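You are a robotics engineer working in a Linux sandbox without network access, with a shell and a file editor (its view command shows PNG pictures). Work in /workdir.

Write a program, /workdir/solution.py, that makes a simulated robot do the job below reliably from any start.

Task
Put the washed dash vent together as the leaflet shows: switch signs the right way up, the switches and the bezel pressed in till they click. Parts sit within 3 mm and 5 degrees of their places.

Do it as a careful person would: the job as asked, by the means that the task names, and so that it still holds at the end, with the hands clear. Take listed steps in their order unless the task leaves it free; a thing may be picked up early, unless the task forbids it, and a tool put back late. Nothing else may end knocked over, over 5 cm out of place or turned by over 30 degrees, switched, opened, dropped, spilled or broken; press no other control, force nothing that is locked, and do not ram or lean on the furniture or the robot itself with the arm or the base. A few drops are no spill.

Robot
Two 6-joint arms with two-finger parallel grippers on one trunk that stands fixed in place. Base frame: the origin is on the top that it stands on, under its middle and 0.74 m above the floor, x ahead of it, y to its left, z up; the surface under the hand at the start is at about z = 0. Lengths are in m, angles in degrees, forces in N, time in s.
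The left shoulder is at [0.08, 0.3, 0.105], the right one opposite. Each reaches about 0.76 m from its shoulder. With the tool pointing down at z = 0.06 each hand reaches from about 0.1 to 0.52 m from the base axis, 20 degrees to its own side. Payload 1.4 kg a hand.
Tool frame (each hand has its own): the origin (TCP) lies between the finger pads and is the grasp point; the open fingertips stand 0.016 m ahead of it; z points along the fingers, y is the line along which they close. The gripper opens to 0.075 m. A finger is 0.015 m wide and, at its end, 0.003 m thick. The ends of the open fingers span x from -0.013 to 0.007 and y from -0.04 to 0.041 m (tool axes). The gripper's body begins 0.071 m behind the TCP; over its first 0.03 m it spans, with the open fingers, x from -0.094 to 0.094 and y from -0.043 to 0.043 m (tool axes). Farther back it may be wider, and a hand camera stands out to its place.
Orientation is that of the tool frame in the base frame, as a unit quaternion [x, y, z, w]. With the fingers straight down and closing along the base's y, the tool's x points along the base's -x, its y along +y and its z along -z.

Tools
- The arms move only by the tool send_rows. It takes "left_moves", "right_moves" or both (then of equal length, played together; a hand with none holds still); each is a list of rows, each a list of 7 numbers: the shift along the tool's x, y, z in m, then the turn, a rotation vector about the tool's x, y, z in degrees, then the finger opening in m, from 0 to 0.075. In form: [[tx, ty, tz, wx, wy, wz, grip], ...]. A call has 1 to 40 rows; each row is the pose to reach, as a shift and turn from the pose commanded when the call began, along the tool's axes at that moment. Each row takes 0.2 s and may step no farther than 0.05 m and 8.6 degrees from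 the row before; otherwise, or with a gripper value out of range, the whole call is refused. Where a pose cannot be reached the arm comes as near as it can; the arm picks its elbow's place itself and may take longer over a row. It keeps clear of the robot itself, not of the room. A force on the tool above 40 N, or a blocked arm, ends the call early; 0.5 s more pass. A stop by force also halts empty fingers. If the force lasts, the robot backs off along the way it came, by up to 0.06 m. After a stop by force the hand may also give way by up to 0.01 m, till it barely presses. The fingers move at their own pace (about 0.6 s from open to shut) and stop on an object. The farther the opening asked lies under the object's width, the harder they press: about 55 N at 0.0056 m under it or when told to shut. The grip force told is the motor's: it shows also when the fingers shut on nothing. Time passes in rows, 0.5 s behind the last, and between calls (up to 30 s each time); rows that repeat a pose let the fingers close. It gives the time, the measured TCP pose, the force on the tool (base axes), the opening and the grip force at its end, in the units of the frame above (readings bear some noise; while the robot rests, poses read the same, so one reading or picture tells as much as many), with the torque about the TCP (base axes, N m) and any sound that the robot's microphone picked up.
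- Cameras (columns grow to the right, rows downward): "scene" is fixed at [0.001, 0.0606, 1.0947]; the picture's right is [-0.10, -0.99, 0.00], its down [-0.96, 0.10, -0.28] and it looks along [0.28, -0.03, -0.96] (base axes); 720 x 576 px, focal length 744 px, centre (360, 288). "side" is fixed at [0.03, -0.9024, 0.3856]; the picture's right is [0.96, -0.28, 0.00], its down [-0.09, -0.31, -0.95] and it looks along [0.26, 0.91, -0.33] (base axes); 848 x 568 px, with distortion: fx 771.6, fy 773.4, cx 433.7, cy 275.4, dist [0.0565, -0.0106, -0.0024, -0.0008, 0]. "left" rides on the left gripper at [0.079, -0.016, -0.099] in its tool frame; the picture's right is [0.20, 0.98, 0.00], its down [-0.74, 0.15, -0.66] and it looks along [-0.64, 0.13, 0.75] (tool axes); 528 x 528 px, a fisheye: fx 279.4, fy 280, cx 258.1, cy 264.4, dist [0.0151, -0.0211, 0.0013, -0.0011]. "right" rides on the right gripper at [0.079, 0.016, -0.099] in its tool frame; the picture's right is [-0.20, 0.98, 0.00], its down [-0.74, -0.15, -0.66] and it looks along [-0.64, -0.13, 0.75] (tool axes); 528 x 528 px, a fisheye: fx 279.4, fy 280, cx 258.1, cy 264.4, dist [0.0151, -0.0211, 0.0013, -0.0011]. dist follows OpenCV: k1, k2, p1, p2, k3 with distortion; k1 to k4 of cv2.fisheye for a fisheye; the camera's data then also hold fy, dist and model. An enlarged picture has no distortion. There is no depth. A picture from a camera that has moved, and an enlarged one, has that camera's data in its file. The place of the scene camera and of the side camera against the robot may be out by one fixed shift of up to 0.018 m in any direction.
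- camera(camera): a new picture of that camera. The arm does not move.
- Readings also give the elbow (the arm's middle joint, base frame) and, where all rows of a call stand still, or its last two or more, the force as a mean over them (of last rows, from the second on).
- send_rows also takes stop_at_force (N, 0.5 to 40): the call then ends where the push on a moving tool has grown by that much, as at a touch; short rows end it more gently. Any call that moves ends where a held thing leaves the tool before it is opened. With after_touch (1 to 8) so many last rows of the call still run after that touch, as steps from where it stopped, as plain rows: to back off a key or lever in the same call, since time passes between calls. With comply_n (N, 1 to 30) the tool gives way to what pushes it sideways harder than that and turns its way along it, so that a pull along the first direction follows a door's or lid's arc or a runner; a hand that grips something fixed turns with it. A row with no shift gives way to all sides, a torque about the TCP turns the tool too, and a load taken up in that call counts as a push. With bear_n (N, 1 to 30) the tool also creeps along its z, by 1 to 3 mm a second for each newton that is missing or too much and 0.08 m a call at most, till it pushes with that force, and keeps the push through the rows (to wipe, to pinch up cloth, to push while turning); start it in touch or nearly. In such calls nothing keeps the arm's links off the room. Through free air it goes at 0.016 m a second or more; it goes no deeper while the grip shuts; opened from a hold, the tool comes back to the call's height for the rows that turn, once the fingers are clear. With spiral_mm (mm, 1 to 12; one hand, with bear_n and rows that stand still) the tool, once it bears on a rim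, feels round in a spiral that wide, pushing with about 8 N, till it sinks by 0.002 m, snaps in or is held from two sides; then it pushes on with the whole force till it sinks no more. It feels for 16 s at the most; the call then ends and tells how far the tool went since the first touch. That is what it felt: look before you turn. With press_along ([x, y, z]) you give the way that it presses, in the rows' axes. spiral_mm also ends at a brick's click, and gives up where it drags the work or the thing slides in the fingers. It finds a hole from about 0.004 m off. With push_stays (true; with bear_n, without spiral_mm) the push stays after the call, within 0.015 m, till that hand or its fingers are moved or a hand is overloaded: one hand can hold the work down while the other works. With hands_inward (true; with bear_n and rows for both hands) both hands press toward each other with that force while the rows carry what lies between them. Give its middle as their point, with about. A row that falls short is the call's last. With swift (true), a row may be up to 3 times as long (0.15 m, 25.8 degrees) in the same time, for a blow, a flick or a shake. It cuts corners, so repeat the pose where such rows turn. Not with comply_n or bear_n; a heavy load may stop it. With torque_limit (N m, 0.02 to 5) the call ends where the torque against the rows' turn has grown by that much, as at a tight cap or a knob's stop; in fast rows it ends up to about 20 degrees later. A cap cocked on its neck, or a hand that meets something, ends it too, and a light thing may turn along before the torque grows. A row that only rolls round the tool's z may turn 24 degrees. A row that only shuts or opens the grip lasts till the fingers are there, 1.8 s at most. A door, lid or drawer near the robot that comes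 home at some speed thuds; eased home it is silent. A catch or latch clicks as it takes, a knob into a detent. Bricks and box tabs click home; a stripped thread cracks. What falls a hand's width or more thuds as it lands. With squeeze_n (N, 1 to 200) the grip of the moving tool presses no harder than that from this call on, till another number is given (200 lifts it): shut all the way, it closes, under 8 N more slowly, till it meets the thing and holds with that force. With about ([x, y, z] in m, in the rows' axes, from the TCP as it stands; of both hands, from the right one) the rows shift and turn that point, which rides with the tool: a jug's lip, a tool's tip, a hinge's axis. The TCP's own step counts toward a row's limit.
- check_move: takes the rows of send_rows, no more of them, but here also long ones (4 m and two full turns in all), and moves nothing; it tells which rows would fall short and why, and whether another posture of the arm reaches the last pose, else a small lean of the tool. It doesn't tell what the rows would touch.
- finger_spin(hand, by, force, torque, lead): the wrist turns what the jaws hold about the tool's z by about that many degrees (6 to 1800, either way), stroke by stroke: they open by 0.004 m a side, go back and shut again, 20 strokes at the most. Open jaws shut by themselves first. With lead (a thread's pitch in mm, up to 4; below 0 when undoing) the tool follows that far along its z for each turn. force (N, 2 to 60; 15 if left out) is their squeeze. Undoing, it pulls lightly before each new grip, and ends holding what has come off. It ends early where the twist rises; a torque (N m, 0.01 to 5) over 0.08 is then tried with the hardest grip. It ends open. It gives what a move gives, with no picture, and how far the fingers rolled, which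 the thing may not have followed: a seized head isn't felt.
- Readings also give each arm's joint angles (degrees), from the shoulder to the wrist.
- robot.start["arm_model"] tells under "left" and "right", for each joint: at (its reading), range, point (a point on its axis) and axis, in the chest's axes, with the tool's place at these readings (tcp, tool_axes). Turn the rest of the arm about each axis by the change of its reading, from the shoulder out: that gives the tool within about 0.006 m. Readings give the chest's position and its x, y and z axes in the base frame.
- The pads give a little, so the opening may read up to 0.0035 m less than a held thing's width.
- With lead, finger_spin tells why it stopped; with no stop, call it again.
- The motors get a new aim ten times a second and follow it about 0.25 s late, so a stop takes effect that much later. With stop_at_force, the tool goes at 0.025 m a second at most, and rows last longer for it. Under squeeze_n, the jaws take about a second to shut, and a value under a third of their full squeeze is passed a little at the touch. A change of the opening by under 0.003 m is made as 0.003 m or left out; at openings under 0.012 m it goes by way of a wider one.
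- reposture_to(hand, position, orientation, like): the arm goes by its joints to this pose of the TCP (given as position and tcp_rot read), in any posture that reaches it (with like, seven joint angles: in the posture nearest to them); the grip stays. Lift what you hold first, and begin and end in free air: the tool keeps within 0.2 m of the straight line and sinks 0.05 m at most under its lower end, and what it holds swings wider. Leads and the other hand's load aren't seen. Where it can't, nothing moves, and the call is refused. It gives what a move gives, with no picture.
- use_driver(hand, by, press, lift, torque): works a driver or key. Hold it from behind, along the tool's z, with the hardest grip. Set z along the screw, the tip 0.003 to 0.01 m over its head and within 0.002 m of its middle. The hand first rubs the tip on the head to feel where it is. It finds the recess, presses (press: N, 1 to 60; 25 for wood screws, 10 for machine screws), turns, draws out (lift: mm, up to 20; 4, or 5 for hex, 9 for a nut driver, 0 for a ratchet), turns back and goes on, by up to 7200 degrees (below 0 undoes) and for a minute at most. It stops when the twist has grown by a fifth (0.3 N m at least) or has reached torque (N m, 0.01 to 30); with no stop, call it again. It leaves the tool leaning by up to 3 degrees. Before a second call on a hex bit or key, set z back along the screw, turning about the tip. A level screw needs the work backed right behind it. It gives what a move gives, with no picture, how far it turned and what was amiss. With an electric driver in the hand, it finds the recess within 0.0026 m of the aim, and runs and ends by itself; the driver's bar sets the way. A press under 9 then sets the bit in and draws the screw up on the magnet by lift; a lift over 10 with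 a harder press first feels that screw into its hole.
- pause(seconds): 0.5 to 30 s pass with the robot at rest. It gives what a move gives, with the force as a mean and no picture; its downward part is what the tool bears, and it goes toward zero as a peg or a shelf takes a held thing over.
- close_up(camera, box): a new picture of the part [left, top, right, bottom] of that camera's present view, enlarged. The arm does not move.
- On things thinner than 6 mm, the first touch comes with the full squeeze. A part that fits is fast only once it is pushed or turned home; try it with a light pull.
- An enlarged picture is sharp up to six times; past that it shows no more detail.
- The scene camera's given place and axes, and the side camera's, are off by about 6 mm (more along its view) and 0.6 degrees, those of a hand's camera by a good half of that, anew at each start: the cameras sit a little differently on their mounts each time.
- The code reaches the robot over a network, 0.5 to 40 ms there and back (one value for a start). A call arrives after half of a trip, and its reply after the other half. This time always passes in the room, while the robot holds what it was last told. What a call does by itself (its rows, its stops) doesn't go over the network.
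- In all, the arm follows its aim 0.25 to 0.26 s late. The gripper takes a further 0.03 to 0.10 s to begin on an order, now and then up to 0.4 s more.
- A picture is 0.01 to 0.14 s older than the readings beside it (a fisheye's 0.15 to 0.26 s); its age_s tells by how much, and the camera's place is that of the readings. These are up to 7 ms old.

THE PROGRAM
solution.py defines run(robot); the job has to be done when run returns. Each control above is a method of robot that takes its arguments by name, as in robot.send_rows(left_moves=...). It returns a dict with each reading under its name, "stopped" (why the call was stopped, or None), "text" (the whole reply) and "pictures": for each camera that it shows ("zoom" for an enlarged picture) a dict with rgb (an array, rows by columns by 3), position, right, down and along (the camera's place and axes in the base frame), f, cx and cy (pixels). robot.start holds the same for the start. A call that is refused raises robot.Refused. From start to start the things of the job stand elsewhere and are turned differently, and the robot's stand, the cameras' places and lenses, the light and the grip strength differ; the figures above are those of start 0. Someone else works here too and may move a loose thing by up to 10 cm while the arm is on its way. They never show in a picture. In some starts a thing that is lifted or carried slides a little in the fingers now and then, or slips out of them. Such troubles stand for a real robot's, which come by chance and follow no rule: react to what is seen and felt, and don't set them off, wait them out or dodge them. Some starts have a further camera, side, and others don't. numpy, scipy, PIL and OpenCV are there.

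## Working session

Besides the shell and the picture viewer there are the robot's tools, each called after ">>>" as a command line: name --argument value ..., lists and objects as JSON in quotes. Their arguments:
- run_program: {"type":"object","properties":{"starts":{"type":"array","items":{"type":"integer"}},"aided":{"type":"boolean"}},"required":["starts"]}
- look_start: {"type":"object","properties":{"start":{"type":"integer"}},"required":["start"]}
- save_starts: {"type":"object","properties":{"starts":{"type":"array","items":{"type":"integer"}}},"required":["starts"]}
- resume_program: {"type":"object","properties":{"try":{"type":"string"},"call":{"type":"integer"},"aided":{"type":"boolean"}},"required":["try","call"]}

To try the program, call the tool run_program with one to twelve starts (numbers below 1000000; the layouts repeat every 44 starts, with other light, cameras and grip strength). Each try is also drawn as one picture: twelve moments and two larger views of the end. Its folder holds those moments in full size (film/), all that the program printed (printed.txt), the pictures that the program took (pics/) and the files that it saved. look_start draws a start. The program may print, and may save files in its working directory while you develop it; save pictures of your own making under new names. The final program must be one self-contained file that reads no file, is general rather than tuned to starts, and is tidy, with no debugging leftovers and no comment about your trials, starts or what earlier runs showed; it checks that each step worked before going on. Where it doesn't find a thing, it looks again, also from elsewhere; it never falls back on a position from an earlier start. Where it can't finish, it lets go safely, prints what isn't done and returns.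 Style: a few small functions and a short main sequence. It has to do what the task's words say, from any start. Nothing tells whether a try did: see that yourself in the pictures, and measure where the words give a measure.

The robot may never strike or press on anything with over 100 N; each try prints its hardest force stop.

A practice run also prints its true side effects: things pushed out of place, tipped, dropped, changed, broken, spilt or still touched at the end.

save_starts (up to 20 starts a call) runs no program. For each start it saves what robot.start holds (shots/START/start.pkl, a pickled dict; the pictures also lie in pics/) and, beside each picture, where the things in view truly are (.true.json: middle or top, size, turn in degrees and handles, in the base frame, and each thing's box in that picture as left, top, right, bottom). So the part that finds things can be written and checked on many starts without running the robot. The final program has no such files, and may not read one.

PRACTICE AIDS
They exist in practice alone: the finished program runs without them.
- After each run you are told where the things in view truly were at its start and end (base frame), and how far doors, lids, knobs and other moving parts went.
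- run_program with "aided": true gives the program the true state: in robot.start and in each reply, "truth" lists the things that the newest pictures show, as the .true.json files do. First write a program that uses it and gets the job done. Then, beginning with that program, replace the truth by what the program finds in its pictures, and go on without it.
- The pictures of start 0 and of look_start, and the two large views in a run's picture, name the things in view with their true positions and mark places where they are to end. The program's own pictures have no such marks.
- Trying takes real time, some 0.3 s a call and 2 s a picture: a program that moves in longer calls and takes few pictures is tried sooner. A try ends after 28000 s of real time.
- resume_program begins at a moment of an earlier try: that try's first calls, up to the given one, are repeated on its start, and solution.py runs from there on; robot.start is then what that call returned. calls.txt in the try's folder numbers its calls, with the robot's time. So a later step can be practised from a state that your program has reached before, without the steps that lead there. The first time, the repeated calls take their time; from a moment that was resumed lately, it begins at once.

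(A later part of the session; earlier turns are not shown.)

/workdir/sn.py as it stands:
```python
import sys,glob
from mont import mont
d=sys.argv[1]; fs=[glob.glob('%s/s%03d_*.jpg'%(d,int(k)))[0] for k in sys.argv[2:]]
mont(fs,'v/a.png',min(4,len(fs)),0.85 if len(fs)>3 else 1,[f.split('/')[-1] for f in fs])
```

```bash
cd /workdir && cat src/e_kin.py src/f_arm.py src/g_ground.py
```

```text
# ---------------------------------------------------------------- kinematics

class Chain:
    """An arm: a swing about the upright, three joints that bend it in a plane, and a wrist of two.

    Its methods take one posture or many. Points and axes are kept as they lie with all joints at zero.
    """

    def __init__(self, model, chest):
        self.used = [i for i, (low, high) in enumerate(model["range"]) if high > low]
        at, self.limits, points, axes = (np.array(model[key], float)[self.used] for key in ("at", "range", "point", "axis"))
        self.points, self.axes = place(chest, points * 1000), unit(axes @ chest[:3, :3].T)
        links = self.links(-at)
        self.tool = links[5] @ chest @ pose(np.array(model["tcp"]) * 1000, rotation(
            Rotation.from_matrix(np.array(model["tool_axes"]).T).as_rotvec(degrees=True)))
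        self.points, self.axes = self.hinges(links)
        self.points[4], self.axes = self.points[5], self.axes.round()
        self.points[:, 1] = self.points[0, 1]

    def links(self, joints):
        """How each link has moved from where it is with all joints at zero."""
        turned = rotation(joints[..., None] * self.axes)
        links = pose(self.points - (turned @ self.points[..., None])[..., 0], turned)
        for i in range(1, 6):
            links[..., i, :, :] = links[..., i - 1, :, :] @ links[..., i, :, :]
        return links

    def hinges(self, links):
        """A point on each joint's axis, and that axis."""
        points, axes = ((links[..., :3, :3] @ vectors[..., None])[..., 0] for vectors in (self.points, self.axes))
        return points + links[..., :3, 3], axes

    def forward(self, joints):
        return self.links(joints)[..., 5, :, :] @ self.tool

    def solve(self, goals):
        """The joint angles for poses of the tool; where one is too far, the elbow is beyond its end."""
        last = goals @ inv(self.tool)
        wrist = last[..., :3, :3] @ self.points[5] + last[..., :3, 3] - self.points[0]
        swing = np.degrees(np.arctan2(wrist[..., 1], wrist[..., 0]))
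        rest, side = rotation(swing[..., None] * (0, 0, -1)) @ last[..., :3, :3], self.axes[4, 0]
        pitch = np.arctan2(side * rest[..., 0, 1], side * rest[..., 2, 1])
        shoulder, upper, fore, hand = np.diff(self.points[:5] @ (1j, 0, 1))
        reach = wrist[..., 2] + 1j * norm(wrist[..., :2], axis=-1) - shoulder - hand * np.exp(1j * pitch)
        cosine = (abs(reach) ** 2 - abs(upper) ** 2 - abs(fore) ** 2) / (2 * abs(upper * fore))
        elbow = np.where(cosine < 0.99, np.arccos(np.clip(cosine, -1, 1)) - np.angle(fore / upper), -1)
        lean = np.angle(reach / (upper + fore * np.exp(1j * elbow)))
        joints = np.degrees([np.radians(swing) * self.axes[0, 2], lean, elbow, pitch - lean - elbow,
                             np.arccos(np.clip(rest[..., 1, 1], -1, 1)),
                             np.arctan2(side * rest[..., 1, 0], -side * rest[..., 1, 2])])
        return (np.moveaxis(joints, 0, -1) + 180) % 360 - 180

    def room(self, joints):
        """How far the joints are from their ends."""
        return np.minimum(joints - self.limits[:, 0], self.limits[:, 1] - joints).min(axis=-1)

    def loads(self, joints):
        """The torque of the arm's own weight on each joint, in N m."""
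        links = self.links(joints)
        points, axes = self.hinges(links)
        hand = (links[..., 5, :, :] @ self.tool @ (0, 0, -110, 1))[..., :3]
        centres = np.stack([points[..., 1:3, :].mean(axis=-2), points[..., 2:4, :].mean(axis=-2), points[..., 4, :], hand], axis=-2)
        levers = np.cross(centres[..., None, :, :] - points[..., None, :], axes[..., None, :])[..., 2]
        return (levers * (np.array([1, 2, 3, 5]) >= np.arange(6)[:, None])) @ (1.5, 1.0, 0.5, 0.9) * 0.00981

# ---------------------------------------------------------------- an arm

BAND = np.array([0.33, 0.65, 0.68, 0.45, 0.33, 0.42])       # how far friction lets each joint rest from its aim
SHAKE = np.array([0.6, 1.0, -1.1, 0.8, 0.5, 0.8])           # a swing that frees each joint
PLAY = np.array([0.35, 0.1, 0.1, 0.1, 0.2, 0.2])            # the share of that lag that the link adds to its motor's
LOCAL = np.array([0.15, 0.12, 0.15, 0.2, 0.2, 0.25])        # joint errors that hold only near one posture
FIRST_DOUBT = spread(15, 15, 4, 0.6, 0.6, 1, 2, 2, 2, 0.4, 0.4, 0.4, 1, 1, 1, 2, 2, 2.5, 0.01, 0.1, 0.15, 0.3, 0.3, 0.01, *LOCAL)
BALLS = np.array([55, 45, 45, 60, 40, 40, 45, 40, 45, 45, 75, 35, 25, 35])


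class Setback(Exception):
    """A step did not come out as it should."""


class Arm:
    """One arm. It learns how its true poses in the work frame differ from its readings.

    errors holds the base's and the tool's offsets, the joints' offsets, their give under weight, and local errors.
    """

    def __init__(self, robot, side):
        start = robot.start
        self.robot, self.side, self.sign = robot, side, 1 if side == "left" else -1
        self.load, self.hold, self.play = None, None, 0.0     # the part in hand, its grip, and how far that may be off
        self.mounted, self.clicked, self.shunned = 0.0, False, []
        self.chain = Chain(start["arm_model"][side],
                           pose(np.array(start["chest position"]) * 1000, np.array(start["chest axes"]).T))
        self.read(start)
        self.aim, self.grip, self.base = self.joints.copy(), 75.0, np.eye(4)
        self.wide = Picture(start["pictures"][side])
        self.mount = inv(self.chain.forward(self.joints)) @ self.wide.pose
        self.mount[:3, 3] = 79, np.copysign(16.3, self.mount[1, 3]), -99.8
        self.errors = np.r_[np.zeros(18), 0, 0.05, 0.1, 0.8, 0.6, 0, np.zeros(6)]
        self.doubt = FIRST_DOUBT.copy()

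    def read(self, reply):
        joints = np.array(reply[self.side + "_joint angles"])[self.chain.used]
        told = pose(np.array(reply[self.side + "_position"]) * 1000,
                    Rotation.from_quat(reply[self.side + "_tcp_rot"]).as_matrix())
        tool = self.chain.forward(joints)
        slopes = gap(tool, self.chain.forward(joints + 0.01 * np.eye(6))) / 0.01
        self.joints = joints + np.linalg.solve(slopes @ slopes.T + 1.5 * np.eye(6), slopes @ gap(tool, told))
        self.opening, self.reply = reply[self.side + "_opening"] * 1000, reply
        self.clicked |= any(sound in str(reply.get("heard")) for sound in ("snap", "click"))
        self.force = np.array(reply.get(self.side + "_mean force", reply[self.side + "_ft_force"]))

    def bend(self, joints, errors):
        return errors[..., 12:18] + errors[..., 18:24] * self.chain.loads(joints) + errors[..., 24:]

    def tool_at(self, joints, errors=None):
        errors = self.errors if errors is None else errors
        chain = self.chain.forward(joints + self.bend(joints, errors))
        return twist(errors[..., :6]) @ self.base @ chain @ twist(errors[..., 6:12])

    def tool(self, errors=None):
        return self.tool_at(self.joints - PLAY * np.clip(self.aim - self.joints, -2 * BAND, 2 * BAND), errors)

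    def eye(self):
        return self.tool() @ self.mount

    def solve(self, goals):
        """The joint readings at which the tool truly has these poses."""
        joints = self.chain.solve(inv(self.stand()) @ goals @ inv(twist(self.errors[6:12])))
        return joints - self.bend(joints - self.bend(joints, self.errors), self.errors)

    def stand(self):
        """The base's pose in the work frame."""
        return twist(self.errors[:6]) @ self.base

    def shoulder(self):
        return place(self.stand(), self.chain.points[0])

    def balls(self, joints):
        """Centres of balls that cover the arm and its hand, of the sizes in BALLS."""
        shoulder, elbow, bend, wrist = np.moveaxis(self.chain.hinges(self.chain.links(joints))[0][..., 1:5, :], -2, 0)
        motor = (self.chain.links(joints)[..., 3, :, :] @ np.r_[self.chain.points[4] - (45, 0, 0), 1])[..., :3]
        bones = np.stack([*np.linspace(shoulder, elbow, 4), *np.linspace(elbow, bend, 4)[1:], wrist, motor], axis=-2)
        hand = place(self.tool_at(joints), [(-45, 0, -125), (-40, 0, -65), (-10, 0, -10), (40, 0, -120), (90, 0, -110)])
        return np.concatenate([place(self.stand(), bones), hand], axis=-2)

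    def eye_slopes(self):
        """How the work frame, as the camera sees it, moves with each of the errors."""
        nudged = self.tool(self.errors + 0.01 * np.eye(len(self.errors))) @ self.mount
        return gap(inv(self.eye()), inv(nudged)).T / 0.01

    def doubt_at(self, frame):
        """The covariance of where the camera should see a pose of the work frame."""
        slopes = carry(frame) @ self.eye_slopes()
        return slopes @ self.doubt @ slopes.T

    def learn(self, fit):
        """Takes in a fit of the fixtures."""
        slopes = self.eye_slopes()
        self.doubt = inv(inv(self.doubt) + slopes.T @ fit.knowledge @ slopes)
        self.errors = self.errors + self.doubt @ slopes.T @ fit.knowledge @ gap(inv(self.eye()), fit.frame)

    def look(self, points=None, masked=True):
        """A picture of the hand's camera: the whole view, or enlarged round these points of the work frame."""
        if points is None:
            picture = Picture(self.robot.camera(camera=self.side)["pictures"][self.side])
        else:
            picture = enlarged(self.robot, self.side, self.wide, place(inv(self.eye()), points))
        for corners in fingers(self.opening) + [palm(self.opening)] if masked else ():
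            picture.block(place(inv(self.mount), corners), 0.8)
        return picture

    def find_mount(self):
        """Finds where the camera sits on the hand, from where it sees the fingers."""
        outline = Shape(*map(Block, fingers(self.opening)))
        outline.sharp[:] = False
        outline.one[outline.points[:, 2] < -49] = outline.two[outline.points[:, 2] < -49] = 0
        picture = self.look(place(self.tool(), box(10, self.opening + 30, (-40, 25))), masked=False)
        guesses = [shift(z=nearer) @ inv(self.mount) for nearer in range(-16, 17, 4)]
        fit = search_edges(picture, outline, guesses, 70, told_in(inv(self.mount), spread(8, 8, 8, 0.3, 0.3, 0.3)), scale=2, tries=8)
        note("mount", self.side, "%.2f" % fit.support, inv(fit.frame)[:3, 3])
        if fit.support > max(self.mounted, 0.55):
            self.mount, self.mounted = inv(fit.frame), fit.support

    def rows(self, path):
        steps = gap(self.chain.forward(self.aim), self.chain.forward(np.array(path))) / (1000, 1000, 1000, 1, 1, 1)
        return [[*step, self.grip / 1000] for step in steps.tolist()]

    def meets_body(self, joints):
        """Whether the robot would stop short of a posture to keep clear of itself."""
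        rows = np.array(self.rows(np.linspace(self.aim, joints, 11)[1:]))
        for before, row in zip(rows[:, 3:6], rows[1:, 3:6]):
            row -= 360 * unit(row) * (norm(row - before) > 180)
        text = self.robot.check_move(**{self.side + "_moves": rows.tolist()})["text"]
        return "posture" in text and "other arm" not in text

    def send(self, path, **options):
        """Runs the aim through these joint angles and tells why it stopped, if it did."""
        before = self.joints
        for first in range(0, len(path), 40):
            piece = path[first:first + 40]
            self.read(self.robot.send_rows(**{self.side + "_moves": self.rows(piece)}, **options))
            self.aim, stopped = np.array(piece[-1]), self.reply["stopped"]
            if stopped and "blocked" in stopped and np.abs(self.aim - self.joints).max() < 1.5:
                self.aim, stopped = self.joints.copy(), None
            if stopped or "out of reach" in self.reply["text"]:
                note("   short", self.reply["stopped"], self.joints, self.aim)
                self.aim = self.joints.copy()
                break
        kept = np.exp(-0.01 - norm(self.joints - before) / 60)
        scale = np.r_[np.ones(24), np.full(6, kept)]
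        self.errors, self.doubt = self.errors * scale, self.doubt * np.outer(scale, scale)
        self.doubt[24:, 24:] += np.diag(LOCAL ** 2 * (1 - kept ** 2))
        return stopped

    def spaced(self, stops, longest=42.0):
        """Joint angles that lead through the stops, in steps of the tool of up to that many mm that no joint lags behind."""
        path = []
        for start, stop in zip(stops, stops[1:]):
            tools = self.chain.forward(np.linspace(start, stop, 7))
            steps = 6 * gap(tools[:-1], tools[1:])
            sizes = *norm(steps[:, :3], axis=1), *(5.6 * norm(steps[:, 3:], axis=1)), *(4.5 * abs(stop - start))
            count = int(max(sizes) / longest) + 1
            path += list(np.linspace(start, stop, count + 1)[1:])

    def travel(self, stops, longest=42.0):
        path = self.spaced([self.aim, *stops, stops[-1], stops[-1]], longest)
        for piece in np.array_split(path, len(path) // 41 + 1):
            stopped = self.send(piece)
            self.aim = np.clip(self.aim, self.joints - 1.5 * BAND, self.joints + 1.5 * BAND)
            if stopped or np.abs(piece[-1] - self.joints).max() > 5:
                raise Setback(f"the {self.side} arm fell short ({stopped})")

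    def set_grip(self, opening, **options):
        self.grip = float(np.clip(opening, 0, 75))
        self.send([self.aim], **options)

    def glide(self, goal, step=6.0, band=BAND):
        """Goes straight to a pose, with each joint's aim ahead by what its friction takes."""
        way = gap(self.tool(), goal)
        count = int(max(norm(way[:3]), 2 * norm(way[3:])) / step) + 1
        path = self.solve(self.tool() @ twist(np.outer(np.arange(1, count + 1) / count, way)))
        if self.chain.room(path).min() < 0.3:
            raise Setback(f"the {self.side} arm is at the end of its reach")
        path += band * np.clip((path - self.joints) / 0.25, -1, 1)
        if stopped := self.send(self.spaced([self.aim, *path, path[-1]])):
            raise Setback(f"the {self.side} arm was stopped ({stopped})")

    def reach(self, goal, step=6.0):
        """Glides to a pose, and again where it has come to rest off it, then with the lag that each joint has shown."""
        band = BAND
        for _ in range(3):
            self.glide(goal, step, band)
            note("    reach", gap(goal, self.tool()), "lag", (self.aim - self.joints) / BAND, "short", (self.solve(goal) - self.joints) / BAND)
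            if norm(gap(goal, self.tool())[:3]) < 2:
                break
            band = np.clip((self.aim - self.joints) * np.sign(self.solve(goal) - self.joints), BAND, 2.2 * BAND)

    def settle(self, goal):
        """Comes to rest at a near pose with a dying swing, which friction can't hold short of it."""
        swing = self.solve(goal) + np.outer(np.r_[np.linspace(1.3, 0.3, 12) * (-1) ** np.arange(12), 0], SHAKE)
        for _ in range(2):
            self.send(self.spaced([self.aim, *swing]))
            self.aim = self.joints.copy()
            if np.abs(gap(goal, self.tool())).max() < 1.5:
                break

# ---------------------------------------------------------------- keeping clear

MARGIN = 14     # a hand on its way stays this far from everything
LOOSE = 32      # no loose part stands higher than this
PARKED = np.array([-140, 10, 80, 80, 90, 0.0])


class Ground:
    """The height of what stands on the table, in cells of 1 mm."""

    LOW, SIZE = np.array([-450, -900]), np.array([1000, 1800])

    def __init__(self, items):
        self.heights, self.widened = np.zeros(self.SIZE[::-1], np.int16), {}
        solids = [(solid, frame, place(frame, solid.corners)) for shape, frame in items for solid in shape.solids]
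        for solid, frame, corners in sorted(solids, key=lambda item: item[2][:, 2].max()):
            rings = [self.cell(place(frame, ring)) for ring in solid.rings] or [cv2.convexHull(self.cell(corners))]
            cv2.fillPoly(self.heights, rings, int(round(corners[:, 2].max())))

    def cell(self, points):
        return np.clip(np.round(points[..., :2] - self.LOW), 0, self.SIZE - 1).astype(np.int32)

    def clearance(self, points, beside):
        """How far each set of points is above all that is within that many mm beside it."""
        if beside not in self.widened:
            disc = cv2.getStructuringElement(cv2.MORPH_ELLIPSE if beside < 15 else cv2.MORPH_RECT, (2 * beside + 1,) * 2)
            self.widened[beside] = cv2.dilate(self.heights, disc)
        column, row = np.moveaxis(self.cell(points), -1, 0)
        return (points[..., 2] - self.widened[beside][row, column]).min(axis=-1)


def arm_clear(arm, ground, joints):
    """How far the forearm and the wrist keep off the ground."""
    return ground.clearance(arm.balls(joints)[..., 4:9, :], 50) - 50


def apart(balls, other_balls):
    """How far two arms are from each other."""
    return (norm(balls[..., :, None, :] - other_balls[..., None, :, :], axis=-1) - BALLS - BALLS[:, None]).min(axis=(-1, -2))


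def bulk(arm):
    """Points of the hand and of what it holds, in the tool's frame."""
    carried = [place(inv(arm.hold["pose"]), arm.load.shape.points[::4])] if arm.load else []
    return np.vstack(hand_points(round(max(arm.opening, arm.grip))) + carried)


def route(arm, other, ground, goal):
    """The shortest free way to a posture, by way of raised postures at either end."""
    points, other_balls = bulk(arm), other.balls(other.joints)

    def margins(joints):
        hand = place(arm.tool_at(joints), points)
        return np.array([arm.chain.room(joints), ground.clearance(hand, MARGIN) - MARGIN, ground.clearance(hand, 2) - MARGIN,
                         hand[..., 2].min(axis=-1) - LOOSE - MARGIN, arm_clear(arm, ground, joints),
                         apart(arm.balls(joints), other_balls)]).T

    def free(start, end):
        along = margins(np.linspace(start, end, int(np.abs(end - start).max() / 1.5) + 2))
        return (along > np.minimum(along[[0, -1]].min(axis=0), 0) - 1.5).all()

    def raised(joints):
        lifted = arm.solve(pose([(0, 0, z) for z in (25, 50, 90, 140)]) @ arm.tool_at(joints))
        leaned = joints + np.outer((6, 12, 20, 30), (0, -1, 0, 0, 0, 0))
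        folded = np.array([(joints[0] - swing, -15, 85, pitch, 90, joints[5]) for swing in (0, 30) for pitch in (40, 70)])
        near, folded = (stops[margins(stops).min(axis=1) > 0] for stops in (np.vstack([lifted, leaned]), folded))
        stops = [[stop] for stop in (*near, *folded) if free(joints, stop)]
        return [[]] + stops + [way + [stop] for way in stops[:3] for stop in folded if free(way[0], stop)]

    if free(arm.joints, goal):
        return [goal]
    ways = [([arm.joints] + first, last[::-1] + [goal]) for first, last in itertools.product(raised(arm.joints), raised(goal))]
    for first, last in sorted(ways, key=lambda way: norm(np.diff(way[0] + way[1], axis=0), axis=1).sum()):
        if free(first[-1], last[0]):
            return [stop for stop in first[1:] + last for _ in range(2)][:-1]
    raise Setback(f"the {arm.side} arm finds no free way")
```

```bash
cd /workdir && cat t75.py; cat mkres.py; cat x_dev.py | head -120; ls runs/067_start129; grep -n "thumbwheel" src/c_parts.py
```

```text
import sys; ARGS=sys.argv[1:]; sys.argv=['x']
exec(open('dev_build.py').read().replace("sys.stderr=_log",""))
import glob, multiprocessing as mp
class R: start={}; Refused=Exception
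def note(*a): pass
Arm.meets_body=lambda s,j:False
new=strain
def old(arm, joints):
    room, swing, elbow = arm.chain.room(joints), joints[..., 0], joints[..., 2]
    excess = np.maximum([2 - room / 9, 2 - elbow / 25, (elbow - 130) / 10, (swing - 65) / 10], 0)
    return np.where(room > 3, (excess ** 2).sum(axis=0), np.inf)
def one(d):
    global strain
    st=sorted(glob.glob(d+'/state_*.pkl'),key=lambda s:int(s.split('_')[-1][:-4]))
    if not st: return ''
    bench=restore(R(),st[0]); out=['%s base %s'%(d,bench.base[:2,3].round())]
    for a in bench.arms: a.shunned=[]
    jobs=[(SHORT,h,JOB[k][1]) for h,k in zip(SHORT.homes[::3],(0,3))]+[(LONG,LONG.homes[3],JOB[6][1]),(LONG,LONG.homes[3],JOB[8][1])]
    for kind,home,seat in jobs:
        bench.parts=[p for p in bench.parts if norm((p.frame-home)[:3,3])>5]; part=Part(kind,home); bench.parts.append(part); r=[]
        for strain in (old,new):
            s=next_step(bench,part,seat); tool,lift,_=stance(bench,s.arm,part,part.frame,s.grip,SKEWED)
            r.append('%s %s elbow %.0f/%.0f'%(s.arm.side[0],s.action,s.arm.solve(tool)[2],s.arm.solve(lifted(s.arm,tool,lift))[2]))
        out.append('   %s %s %s | %s'%(kind.name[:5],home[0,3],*r))
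    return '\n'.join(out)
with mp.Pool(4) as p:
    for r in p.imap(one,ARGS): print(r)
# mkres.py RUN STATE first [last]: a build that goes on from a saved state with JOB[first:last]
import sys,subprocess
run,state,first=sys.argv[1:4]; last=sys.argv[4] if len(sys.argv)>4 else ''
open('x_res.py','w').write('''
def run(robot):
    bench=restore(Spy(robot),'/workdir/runs/%s/state_%s.pkl'); bench.watcher=None
    for step in JOB[%s:%s]:
        if not persist(bench,install,*step,tries=12): break
    for arm in bench.arms: persist(bench,Bench.park,arm)
'''%(run,state,first,last))
subprocess.run('python3 build.py x_dev.py x_r1.py x_res.py',shell=True)
import os, time, pickle, sys, traceback
np.set_printoptions(precision=1, suppress=True, linewidth=200)
_log=open('log.txt','w'); _clock=[0.0]; _t0=time.time(); _truth=[[]]; _W=[None]; _n=[0]
def note(*a): print('%6.1f'%_clock[0],*a,file=_log,flush=True)
sys.stderr=_log
ALL=[SHORT]*4+[SLIDER]*2+[LONG]*4+[THUMBWHEEL]*2+[HAZARD_SWITCH,DEMISTER_SWITCH,LOCK_SWITCH,FRONT]
class Spy:
    def __init__(s,robot):
        s.robot,s.start,s.Refused=robot,robot.start,robot.Refused; _truth[0]=T=robot.start.get('truth',[])
        for nm,dy,ds in (('short vane',275,(-30,2,34,66)),('long vane',-275,(-20,12,76,140))):
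            for t in T:
                if t['name']==nm and t['tilt']==0 and _W[0] is None:
                    c=np.array(t['centre'])*1000; xs=[c[0]-d for d in ds if abs((c[0]-d-20+25)%50-25)<1.5 and 200<c[0]-d<330]
                    if xs: _W[0]=np.array([xs[0],c[1]+dy,0])
    def __getattr__(s,name):
        def call(**k):
            r=getattr(s.robot,name)(**k); _n[0]+=1; _clock[0]=r.get('clock',_clock[0])
            if r.get('truth') and r.get('pictures'): _truth[0]=r['truth']
            if name=='send_rows':
                extra={a:b for a,b in k.items() if 'moves' not in a}
                if r['stopped'] or 'bear_n' in extra or any(w in r['text'] for w in ('click','thud','sound','heard')):
                    note('   CALL',_n[0],extra and list(extra),r['stopped'],'|',' / '.join(l[:260] for l in r['text'].splitlines() if not l.startswith(('left_','right_','chest','clock','truth')))[:500])
            return r
        return call
def true_of(part,frame=None):
    if _W[0] is None: return None
    frame=part.frame if frame is None else frame; cs=part.shape.corners; mid=place(frame,(cs.max(0)+cs.min(0))/2)
    T=[t for t in _truth[0] if t['name'].endswith(part.kind.name) and 'centre' in t]
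    if not T: return None
    t=min(T,key=lambda t:norm(np.array(t['centre'])*1000-_W[0]-mid)); c=np.array(t['centre'])*1000-_W[0]
    return dict(centre=c,err=mid-c,tilt=t['tilt'],yaw=t['yaw'],mytilt=np.degrees(np.arccos(np.clip(frame[2,2],-1,1))))
def vs(part,frame=None):
    t=true_of(part,frame)
    return '' if t is None else 'TRUE %s err %s tilt %d/%d yaw %d'%(t['centre'].round(),t['err'],t['tilt'],t['mytilt'],t['yaw'])
def _draw(pic, items, others=()):
    im=np.clip(255*(pic.rgb[:,:,::-1]/255.)**0.7,0,255).astype(np.uint8).copy()
    for k,(shape,frame) in enumerate(items):
        for u in pic.edges_of(shape,frame,others,most=250)[1]:
            cv2.circle(im,(int(round(u[0]*16)),int(round(u[1]*16))),10,[(0,255,0),(255,0,255)][k%2],-1,cv2.LINE_AA,4)
    return im
_snaps=[0]
def _name(shape):
    for k,v in globals().items():
        if v is shape: return k
def snap(name,pic,items,others=(),**keep):
    _snaps[0]+=1; tag='s%03d_%s'%(_snaps[0],name); print('         [%s]'%tag,file=_log,flush=True)
    cv2.imwrite(tag+'.jpg',_draw(pic,items,others))
    if keep: pickle.dump(dict(keep,png=cv2.imencode('.png',pic.rgb)[1],blocked=cv2.imencode('.png',pic.blocked)[1],focal=pic.focal,centre=pic.centre,fisheye=pic.fisheye,
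        items=[(_name(s),f) for s,f in items],others=[(_name(s),f) for s,f in others if _name(s)],truth=_truth[0],W=_W[0]),open(tag+'.pkl','wb'))
def _flat(o):
    if isinstance(o,(Kind,Shape)): return ('G',_name(o))
    if isinstance(o,Spy): return ('S',)
    return None
def keep(bench):
    memo={}
    def enc(o):
        if _flat(o): return _flat(o)
        if isinstance(o,list): return ('L',[enc(x) for x in o])
        if isinstance(o,tuple): return ('T',[enc(x) for x in o])
        if type(o).__name__ in ('Bench','Arm','Chain','Part','SceneCamera','Picture','Fit'):
            if id(o) in memo: return ('R',id(o))
            memo[id(o)]=1; return ('O',type(o).__name__,id(o),{k:enc(v) for k,v in o.__dict__.items() if k not in('maps','reply')})
        return ('V',o)
    pickle.dump((enc(bench),_W[0]),open('state_%d.pkl'%_n[0],'wb')); note('state',_n[0])
def restore(robot,path):
    memo={}
    def dec(e):
        if e[0]=='G': return globals()[e[1]]
        if e[0]=='S': return robot
        if e[0]=='L': return [dec(x) for x in e[1]]
        if e[0]=='T': return tuple(dec(x) for x in e[1])
        if e[0]=='R': return memo[e[1]]
        if e[0]=='V': return e[1]
        o=memo[e[2]]=object.__new__(globals()[e[1]]); o.__dict__.update({k:dec(v) for k,v in e[3].items()}); e[1]=='Picture' and setattr(o,'maps',{}); return o
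    e,_W[0]=pickle.load(open(path,'rb')); _n[0]=int(path.split('_')[-1][:-4]); b=dec(e)
    b.__dict__.setdefault('dropped',False); b.watcher=None; b.__dict__.setdefault('lookouts',[(arm, shift(x, arm.sign * y, 40)) for x, y in LOOKOUTS for arm in b.arms])
    return b
calls.txt
film
film.png
log.txt
pics
printed.txt
s001_sight.jpg
s001_sight.pkl
s002_sight.jpg
s002_sight.pkl
s003_hold.jpg
s003_hold.pkl
s004_hold.jpg
s004_hold.pkl
s005_across.jpg
s005_across.pkl
s006_hold.jpg
s006_hold.pkl
s007_across.jpg
s007_across.pkl
s008_hold.jpg
s008_hold.pkl
s009_across.jpg
s009_across.pkl
s010_inspect.jpg
s010_inspect.pkl
s011_sight.jpg
s011_sight.pkl
s012_sight.jpg
s012_sight.pkl
s013_hold.jpg
s013_hold.pkl
s014_hold.jpg
s014_hold.pkl
s015_across.jpg
s015_across.pkl
s016_hold.jpg
s016_hold.pkl
s017_across.jpg
s017_across.pkl
s018_hold.jpg
s018_hold.pkl
s019_across.jpg
s019_across.pkl
s020_inspect.jpg
s020_inspect.pkl
s021_sight.jpg
s021_sight.pkl
s022_sight.jpg
s022_sight.pkl
s023_hold.jpg
s023_hold.pkl
s024_hold.jpg
s024_hold.pkl
s025_across.jpg
s025_across.pkl
s026_hold.jpg
s026_hold.pkl
s027_across.jpg
s027_across.pkl
s028_hold.jpg
s028_hold.pkl
s029_across.jpg
s029_across.pkl
s030_inspect.jpg
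s030_inspect.pkl
s031_sight.jpg
s031_sight.pkl
s032_sight.jpg
s032_sight.pkl
s033_hold.jpg
s033_hold.pkl
s034_hold.jpg
s034_hold.pkl
s035_across.jpg
s035_across.pkl
s036_hold.jpg
s036_hold.pkl
s037_across.jpg
s037_across.pkl
s038_hold.jpg
s038_hold.pkl
s039_across.jpg
s039_across.pkl
s040_inspect.jpg
s040_inspect.pkl
s041_sight.jpg
s041_sight.pkl
s042_sight.jpg
s042_sight.pkl
s043_sight.jpg
s043_sight.pkl
s044_hold.jpg
s044_hold.pkl
s045_hold.jpg
s045_hold.pkl
s046_sight.jpg
s046_sight.pkl
s047_sight.jpg
s047_sight.pkl
s048_hold.jpg
s048_hold.pkl
s049_hold.jpg
s049_hold.pkl
s050_across.jpg
s050_across.pkl
s051_hold.jpg
s051_hold.pkl
s052_across.jpg
s052_across.pkl
s053_hold.jpg
s053_hold.pkl
s054_across.jpg
s054_across.pkl
s055_inspect.jpg
s055_inspect.pkl
s056_inspect.jpg
s056_inspect.pkl
s057_sight.jpg
s057_sight.pkl
s058_sight.jpg
s058_sight.pkl
s059_sight.jpg
s059_sight.pkl
s060_hold.jpg
s060_hold.pkl
s061_hold.jpg
s061_hold.pkl
s062_sight.jpg
s062_sight.pkl
s063_sight.jpg
s063_sight.pkl
s064_hold.jpg
s064_hold.pkl
s065_hold.jpg
s065_hold.pkl
s066_hold.jpg
s066_hold.pkl
s067_hold.jpg
s067_hold.pkl
s068_inspect.jpg
s068_inspect.pkl
s069_sight.jpg
s069_sight.pkl
s070_sight.jpg
s070_sight.pkl
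s071_hold.jpg
s071_hold.pkl
s072_hold.jpg
s072_hold.pkl
s073_across.jpg
s073_across.pkl
s074_hold.jpg
s074_hold.pkl
s075_across.jpg
s075_across.pkl
s076_hold.jpg
s076_hold.pkl
s077_across.jpg
s077_across.pkl
s078_inspect.jpg
s078_inspect.pkl
s079_sight.jpg
s079_sight.pkl
s080_sight.jpg
s080_sight.pkl
s081_hold.jpg
s081_hold.pkl
s082_hold.jpg
s082_hold.pkl
s083_across.jpg
s083_across.pkl
s084_hold.jpg
s084_hold.pkl
s085_across.jpg
s085_across.pkl
s086_hold.jpg
s086_hold.pkl
s087_across.jpg
s087_across.pkl
s088_hold.jpg
s088_hold.pkl
s089_across.jpg
s089_across.pkl
s090_hold.jpg
s090_hold.pkl
s091_across.jpg
s091_across.pkl
s092_inspect.jpg
s092_inspect.pkl
s093_sight.jpg
s093_sight.pkl
s094_sight.jpg
s094_sight.pkl
s095_hold.jpg
s095_hold.pkl
s096_hold.jpg
s096_hold.pkl
s097_across.jpg
s097_across.pkl
s098_hold.jpg
s098_hold.pkl
s099_across.jpg
s099_across.pkl
s100_hold.jpg
s100_hold.pkl
s101_across.jpg
s101_across.pkl
s102_inspect.jpg
s102_inspect.pkl
s103_sight.jpg
s103_sight.pkl
s104_sight.jpg
s104_sight.pkl
s105_hold.jpg
s105_hold.pkl
s106_hold.jpg
s106_hold.pkl
s107_across.jpg
s107_across.pkl
s108_hold.jpg
s108_hold.pkl
s109_across.jpg
s109_across.pkl
s110_hold.jpg
s110_hold.pkl
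s111_across.jpg
s111_across.pkl
s112_hold.jpg
s112_hold.pkl
s113_across.jpg
s113_across.pkl
s114_hold.jpg
s114_hold.pkl
s115_across.jpg
s115_across.pkl
s116_inspect.jpg
s116_inspect.pkl
s117_sight.jpg
s117_sight.pkl
s118_sight.jpg
s118_sight.pkl
s119_sight.jpg
s119_sight.pkl
s120_sight.jpg
s120_sight.pkl
s121_sight.jpg
s121_sight.pkl
s122_sight.jpg
s122_sight.pkl
s123_hold.jpg
s123_hold.pkl
s124_hold.jpg
s124_hold.pkl
s125_hold.jpg
s125_hold.pkl
s126_hold.jpg
s126_hold.pkl
s127_hold.jpg
s127_hold.pkl
s128_inspect.jpg
s128_inspect.pkl
s129_sight.jpg
s129_sight.pkl
s130_sight.jpg
s130_sight.pkl
solution.py
state_1243.pkl
state_1598.pkl
state_1673.pkl
state_1743.pkl
state_2079.pkl
state_2732.pkl
state_3693.pkl
state_4590.pkl
state_4901.pkl
state_494.pkl
state_5086.pkl
state_818.pkl
195:THUMBWHEEL = Kind("thumbwheel", WHEEL, PALE, [turn(), turn(x=64), turn(x=90)], 1, [shift(115, y, 19) for y in (-300, -250)],
```

```bash
cd /workdir && python3 sn.py runs/067_start129 118 119 129 130 && cat runs/067_start129/printed.txt | tail -30; sed -n 150,234p src/c_parts.py
```

```text
setback: the right hand missed the thumbwheel
setback: the thumbwheel is not where it was
setback: no hand gets there
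setback: no hand gets there
setback: no hand gets there
setback: no hand gets there
setback: no hand gets there
setback: no hand gets there
setback: no hand gets there
setback: no hand gets there
setback: no hand gets there
setback: no hand gets there
setback: no hand gets there
setback: no hand gets there
setback: no hand gets there
setback: no hand gets there
setback: no hand gets there
not done: bezel, hazard switch, demister switch, lock switch, thumbwheel
    travel is how far it goes down from the mouth of its place; push is the opening of the fingers that press it home.
    """

    def __init__(self, name, shape, tint, tilts, steady, homes, grip_sets, travel, twins=EITHER_WAY, guises=ONE_WAY, push=None):
        self.name, self.shape, self.tint, self.homes = name, shape, np.array(tint), homes
        self.travel, self.twins, self.guises, self.push = travel, np.array(twins), guises, push
        self.rests, self.grips = np.array([resting(shape, tilt) for tilt in tilts]), np.concatenate(grip_sets)
        self.steady = (self.rests[:steady, None] @ self.twins[:2]).reshape(-1, 4, 4)
        self.radius = norm(shape.corners[:, :2], axis=1).max()
        self.yaws, self.leeway = yaws(np.arange(0, 360, min(10, 250 / self.radius))), max(16, self.radius / 3.2)
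        self.fitting = {}

    def matches(self, tints):
        return ((tints > self.tint[0]) & (tints < self.tint[1])).all(axis=-1)

    def twin(self, frame, like):
        """That twin of a pose which is turned most like another pose."""
        twins = frame @ self.twins
        return twins[norm(gap(like, twins)[:, 3:], axis=1).argmin()]


def vane_kind(name, shape, tint, lying, homes, length, height, travel, *grip_sets):
    """A vane can also be taken near an end, by its faces or its edges, or by a tab with the hand leaning over the blade."""
    for end in (1, -1):
        tab = grips((end * (length / 2 + 8.2), 0, 17 - height), "z", 8, FROM_BOTH_FACES, 3, 4, floor=True)
        grip_sets += (tab[(end * tab["pose"][:, 0, 0] < 0) & (end * tab["pose"][:, 0, 2] > -0.2)],
                      grips((end * 28, 0, -height / 2), "z", height, FROM_BOTH_FACES, 3, 0.5, floor=True),
                      grips((end * 28, 0, -5.5), "y", 4, FROM_ABOVE, price=1.5))
    return Kind(name, shape, tint, [turn(x=lying), turn()], 1, [shift(*home) @ ACROSS for home in homes], grip_sets, travel)


def switch_kind(name, shape, tint, pocket):
    tilts = [turn(), turn(x=76), turn(x=-76), turn(y=76), turn(y=-76), turn(x=180)]
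    grip_sets = [grips((0, 0, -4.5), "y", 26, FROM_ABOVE, seats=True), grips((0, 0, -5.5), "y", 26, range(60, 301, 10)),
                 grips((0, 0, -5.5), "x", 24, ALL_ROUND), grips((0, 0, -22), "x", 17.2, range(130, 231, 10), price=0.5)]
    return Kind(name, shape, tint, tilts, 6, [shift(165, pocket, 30)], grip_sets, 15, ONE_WAY, yaws((0, 90, 180, 270)), push=0)


DARK, PALE = ((-1.9, -0.12, -0.14), (-0.6, 0.12, 0.1)), ((-0.5, -0.07, -0.1), (0.6, 0.07, 0.07))
BLUE = (-1.1, -0.7, -0.9), (0.1, -0.12, -0.25)
BLADE_GRIPS = grips((0, 0, -5.5), "y", 4, FROM_ABOVE, seats=True)
SHORT = vane_kind("short vane", SHORT_VANE, DARK, 90, [(x, -275, 27) for x in (-30, 2, 34, 66)], 73.6, 23, 35.2, BLADE_GRIPS)
LONG = vane_kind("long vane", LONG_VANE, PALE, 90, [(x, 275, 29) for x in (-20, 12, 76, 140)], 83.6, 25, 7.5, BLADE_GRIPS)
SLIDER = vane_kind("slider vane", SLIDER_VANE, BLUE, 83, [(x, 275, 29) for x in (44, 108)], 83.6, 25, 7.5,
                   grips((0, 0, 0), "y", 8, FROM_ABOVE, seats=True), grips((0, 0, -9.25), "z", 31.5, FROM_BOTH_FACES, 2, 1, floor=True))
THUMBWHEEL = Kind("thumbwheel", WHEEL, PALE, [turn(), turn(x=64), turn(x=90)], 1, [shift(115, y, 19) for y in (-300, -250)],
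                  [grips((0, 0, 0), "y", 9, ALL_ROUND, 9.5, seats=True), grips((0, 0, 0), "x", 28, ALL_ROUND, price=1)], 21,
                  [turn(y=roll) @ way for roll in ALL_ROUND for way in EITHER_WAY])
HAZARD_SWITCH = switch_kind("hazard switch", HAZARD, ((-1.5, 0.75, -0.4), (-0.1, 1.9, 0.08)), -275)
DEMISTER_SWITCH = switch_kind("demister switch", DEMISTER, ((-1.1, 0.1, 0.66), (0, 0.42, 2.4)), -327)
LOCK_SWITCH = switch_kind("lock switch", LOCK, DARK, -223)
FRONT = Kind("bezel", BEZEL, ((-1.3, 0.3, 0), (-0.1, 0.8, 0.45)), [turn()], 1, [],
             [grips((x, 0, 0), "y", 46, range(-30, 31, 10), seats=True) for x in (-11.5, 11.5)], 9.5, push=36)
KINDS = {FRONT: 1, SLIDER: 2, HAZARD_SWITCH: 1, DEMISTER_SWITCH: 1, SHORT: 4, LOCK_SWITCH: 1, LONG: 4, THUMBWHEEL: 2}


class Part:
    """A part and where it was last seen. It is sighted once it is known which way it lies, and seated once it is home."""

    def __init__(self, kind, frame):
        self.kind, self.shape, self.frame, self.score = kind, kind.shape, frame, 0.0
        self.sighted, self.seated, self.tries = False, False, 0

    def corners(self):
        return place(self.frame, self.shape.corners)

    def middle(self):
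        return self.corners().mean(axis=0)

    def holds(self, point):
        """Whether a point lies in the part, or nearly."""
        return any(solid.depth(place(inv(self.frame), [point]))[0] > -5 for solid in self.shape.solids)

    def at_home(self):
        return any(norm((self.frame - home)[:3, 3]) < 3 for home in self.kind.homes)

    def on_housing(self):
        return (abs(self.middle()[:2]) < (50, 147)).all()

    def is_near(self, frame, distance, angle):
        off = gap(self.kind.twin(frame, self.frame), self.frame)
        return norm(off[:3]) < distance and norm(off[3:]) < angle

    def move(self, frame):
        self.frame = self.kind.twin(frame, self.frame)
```

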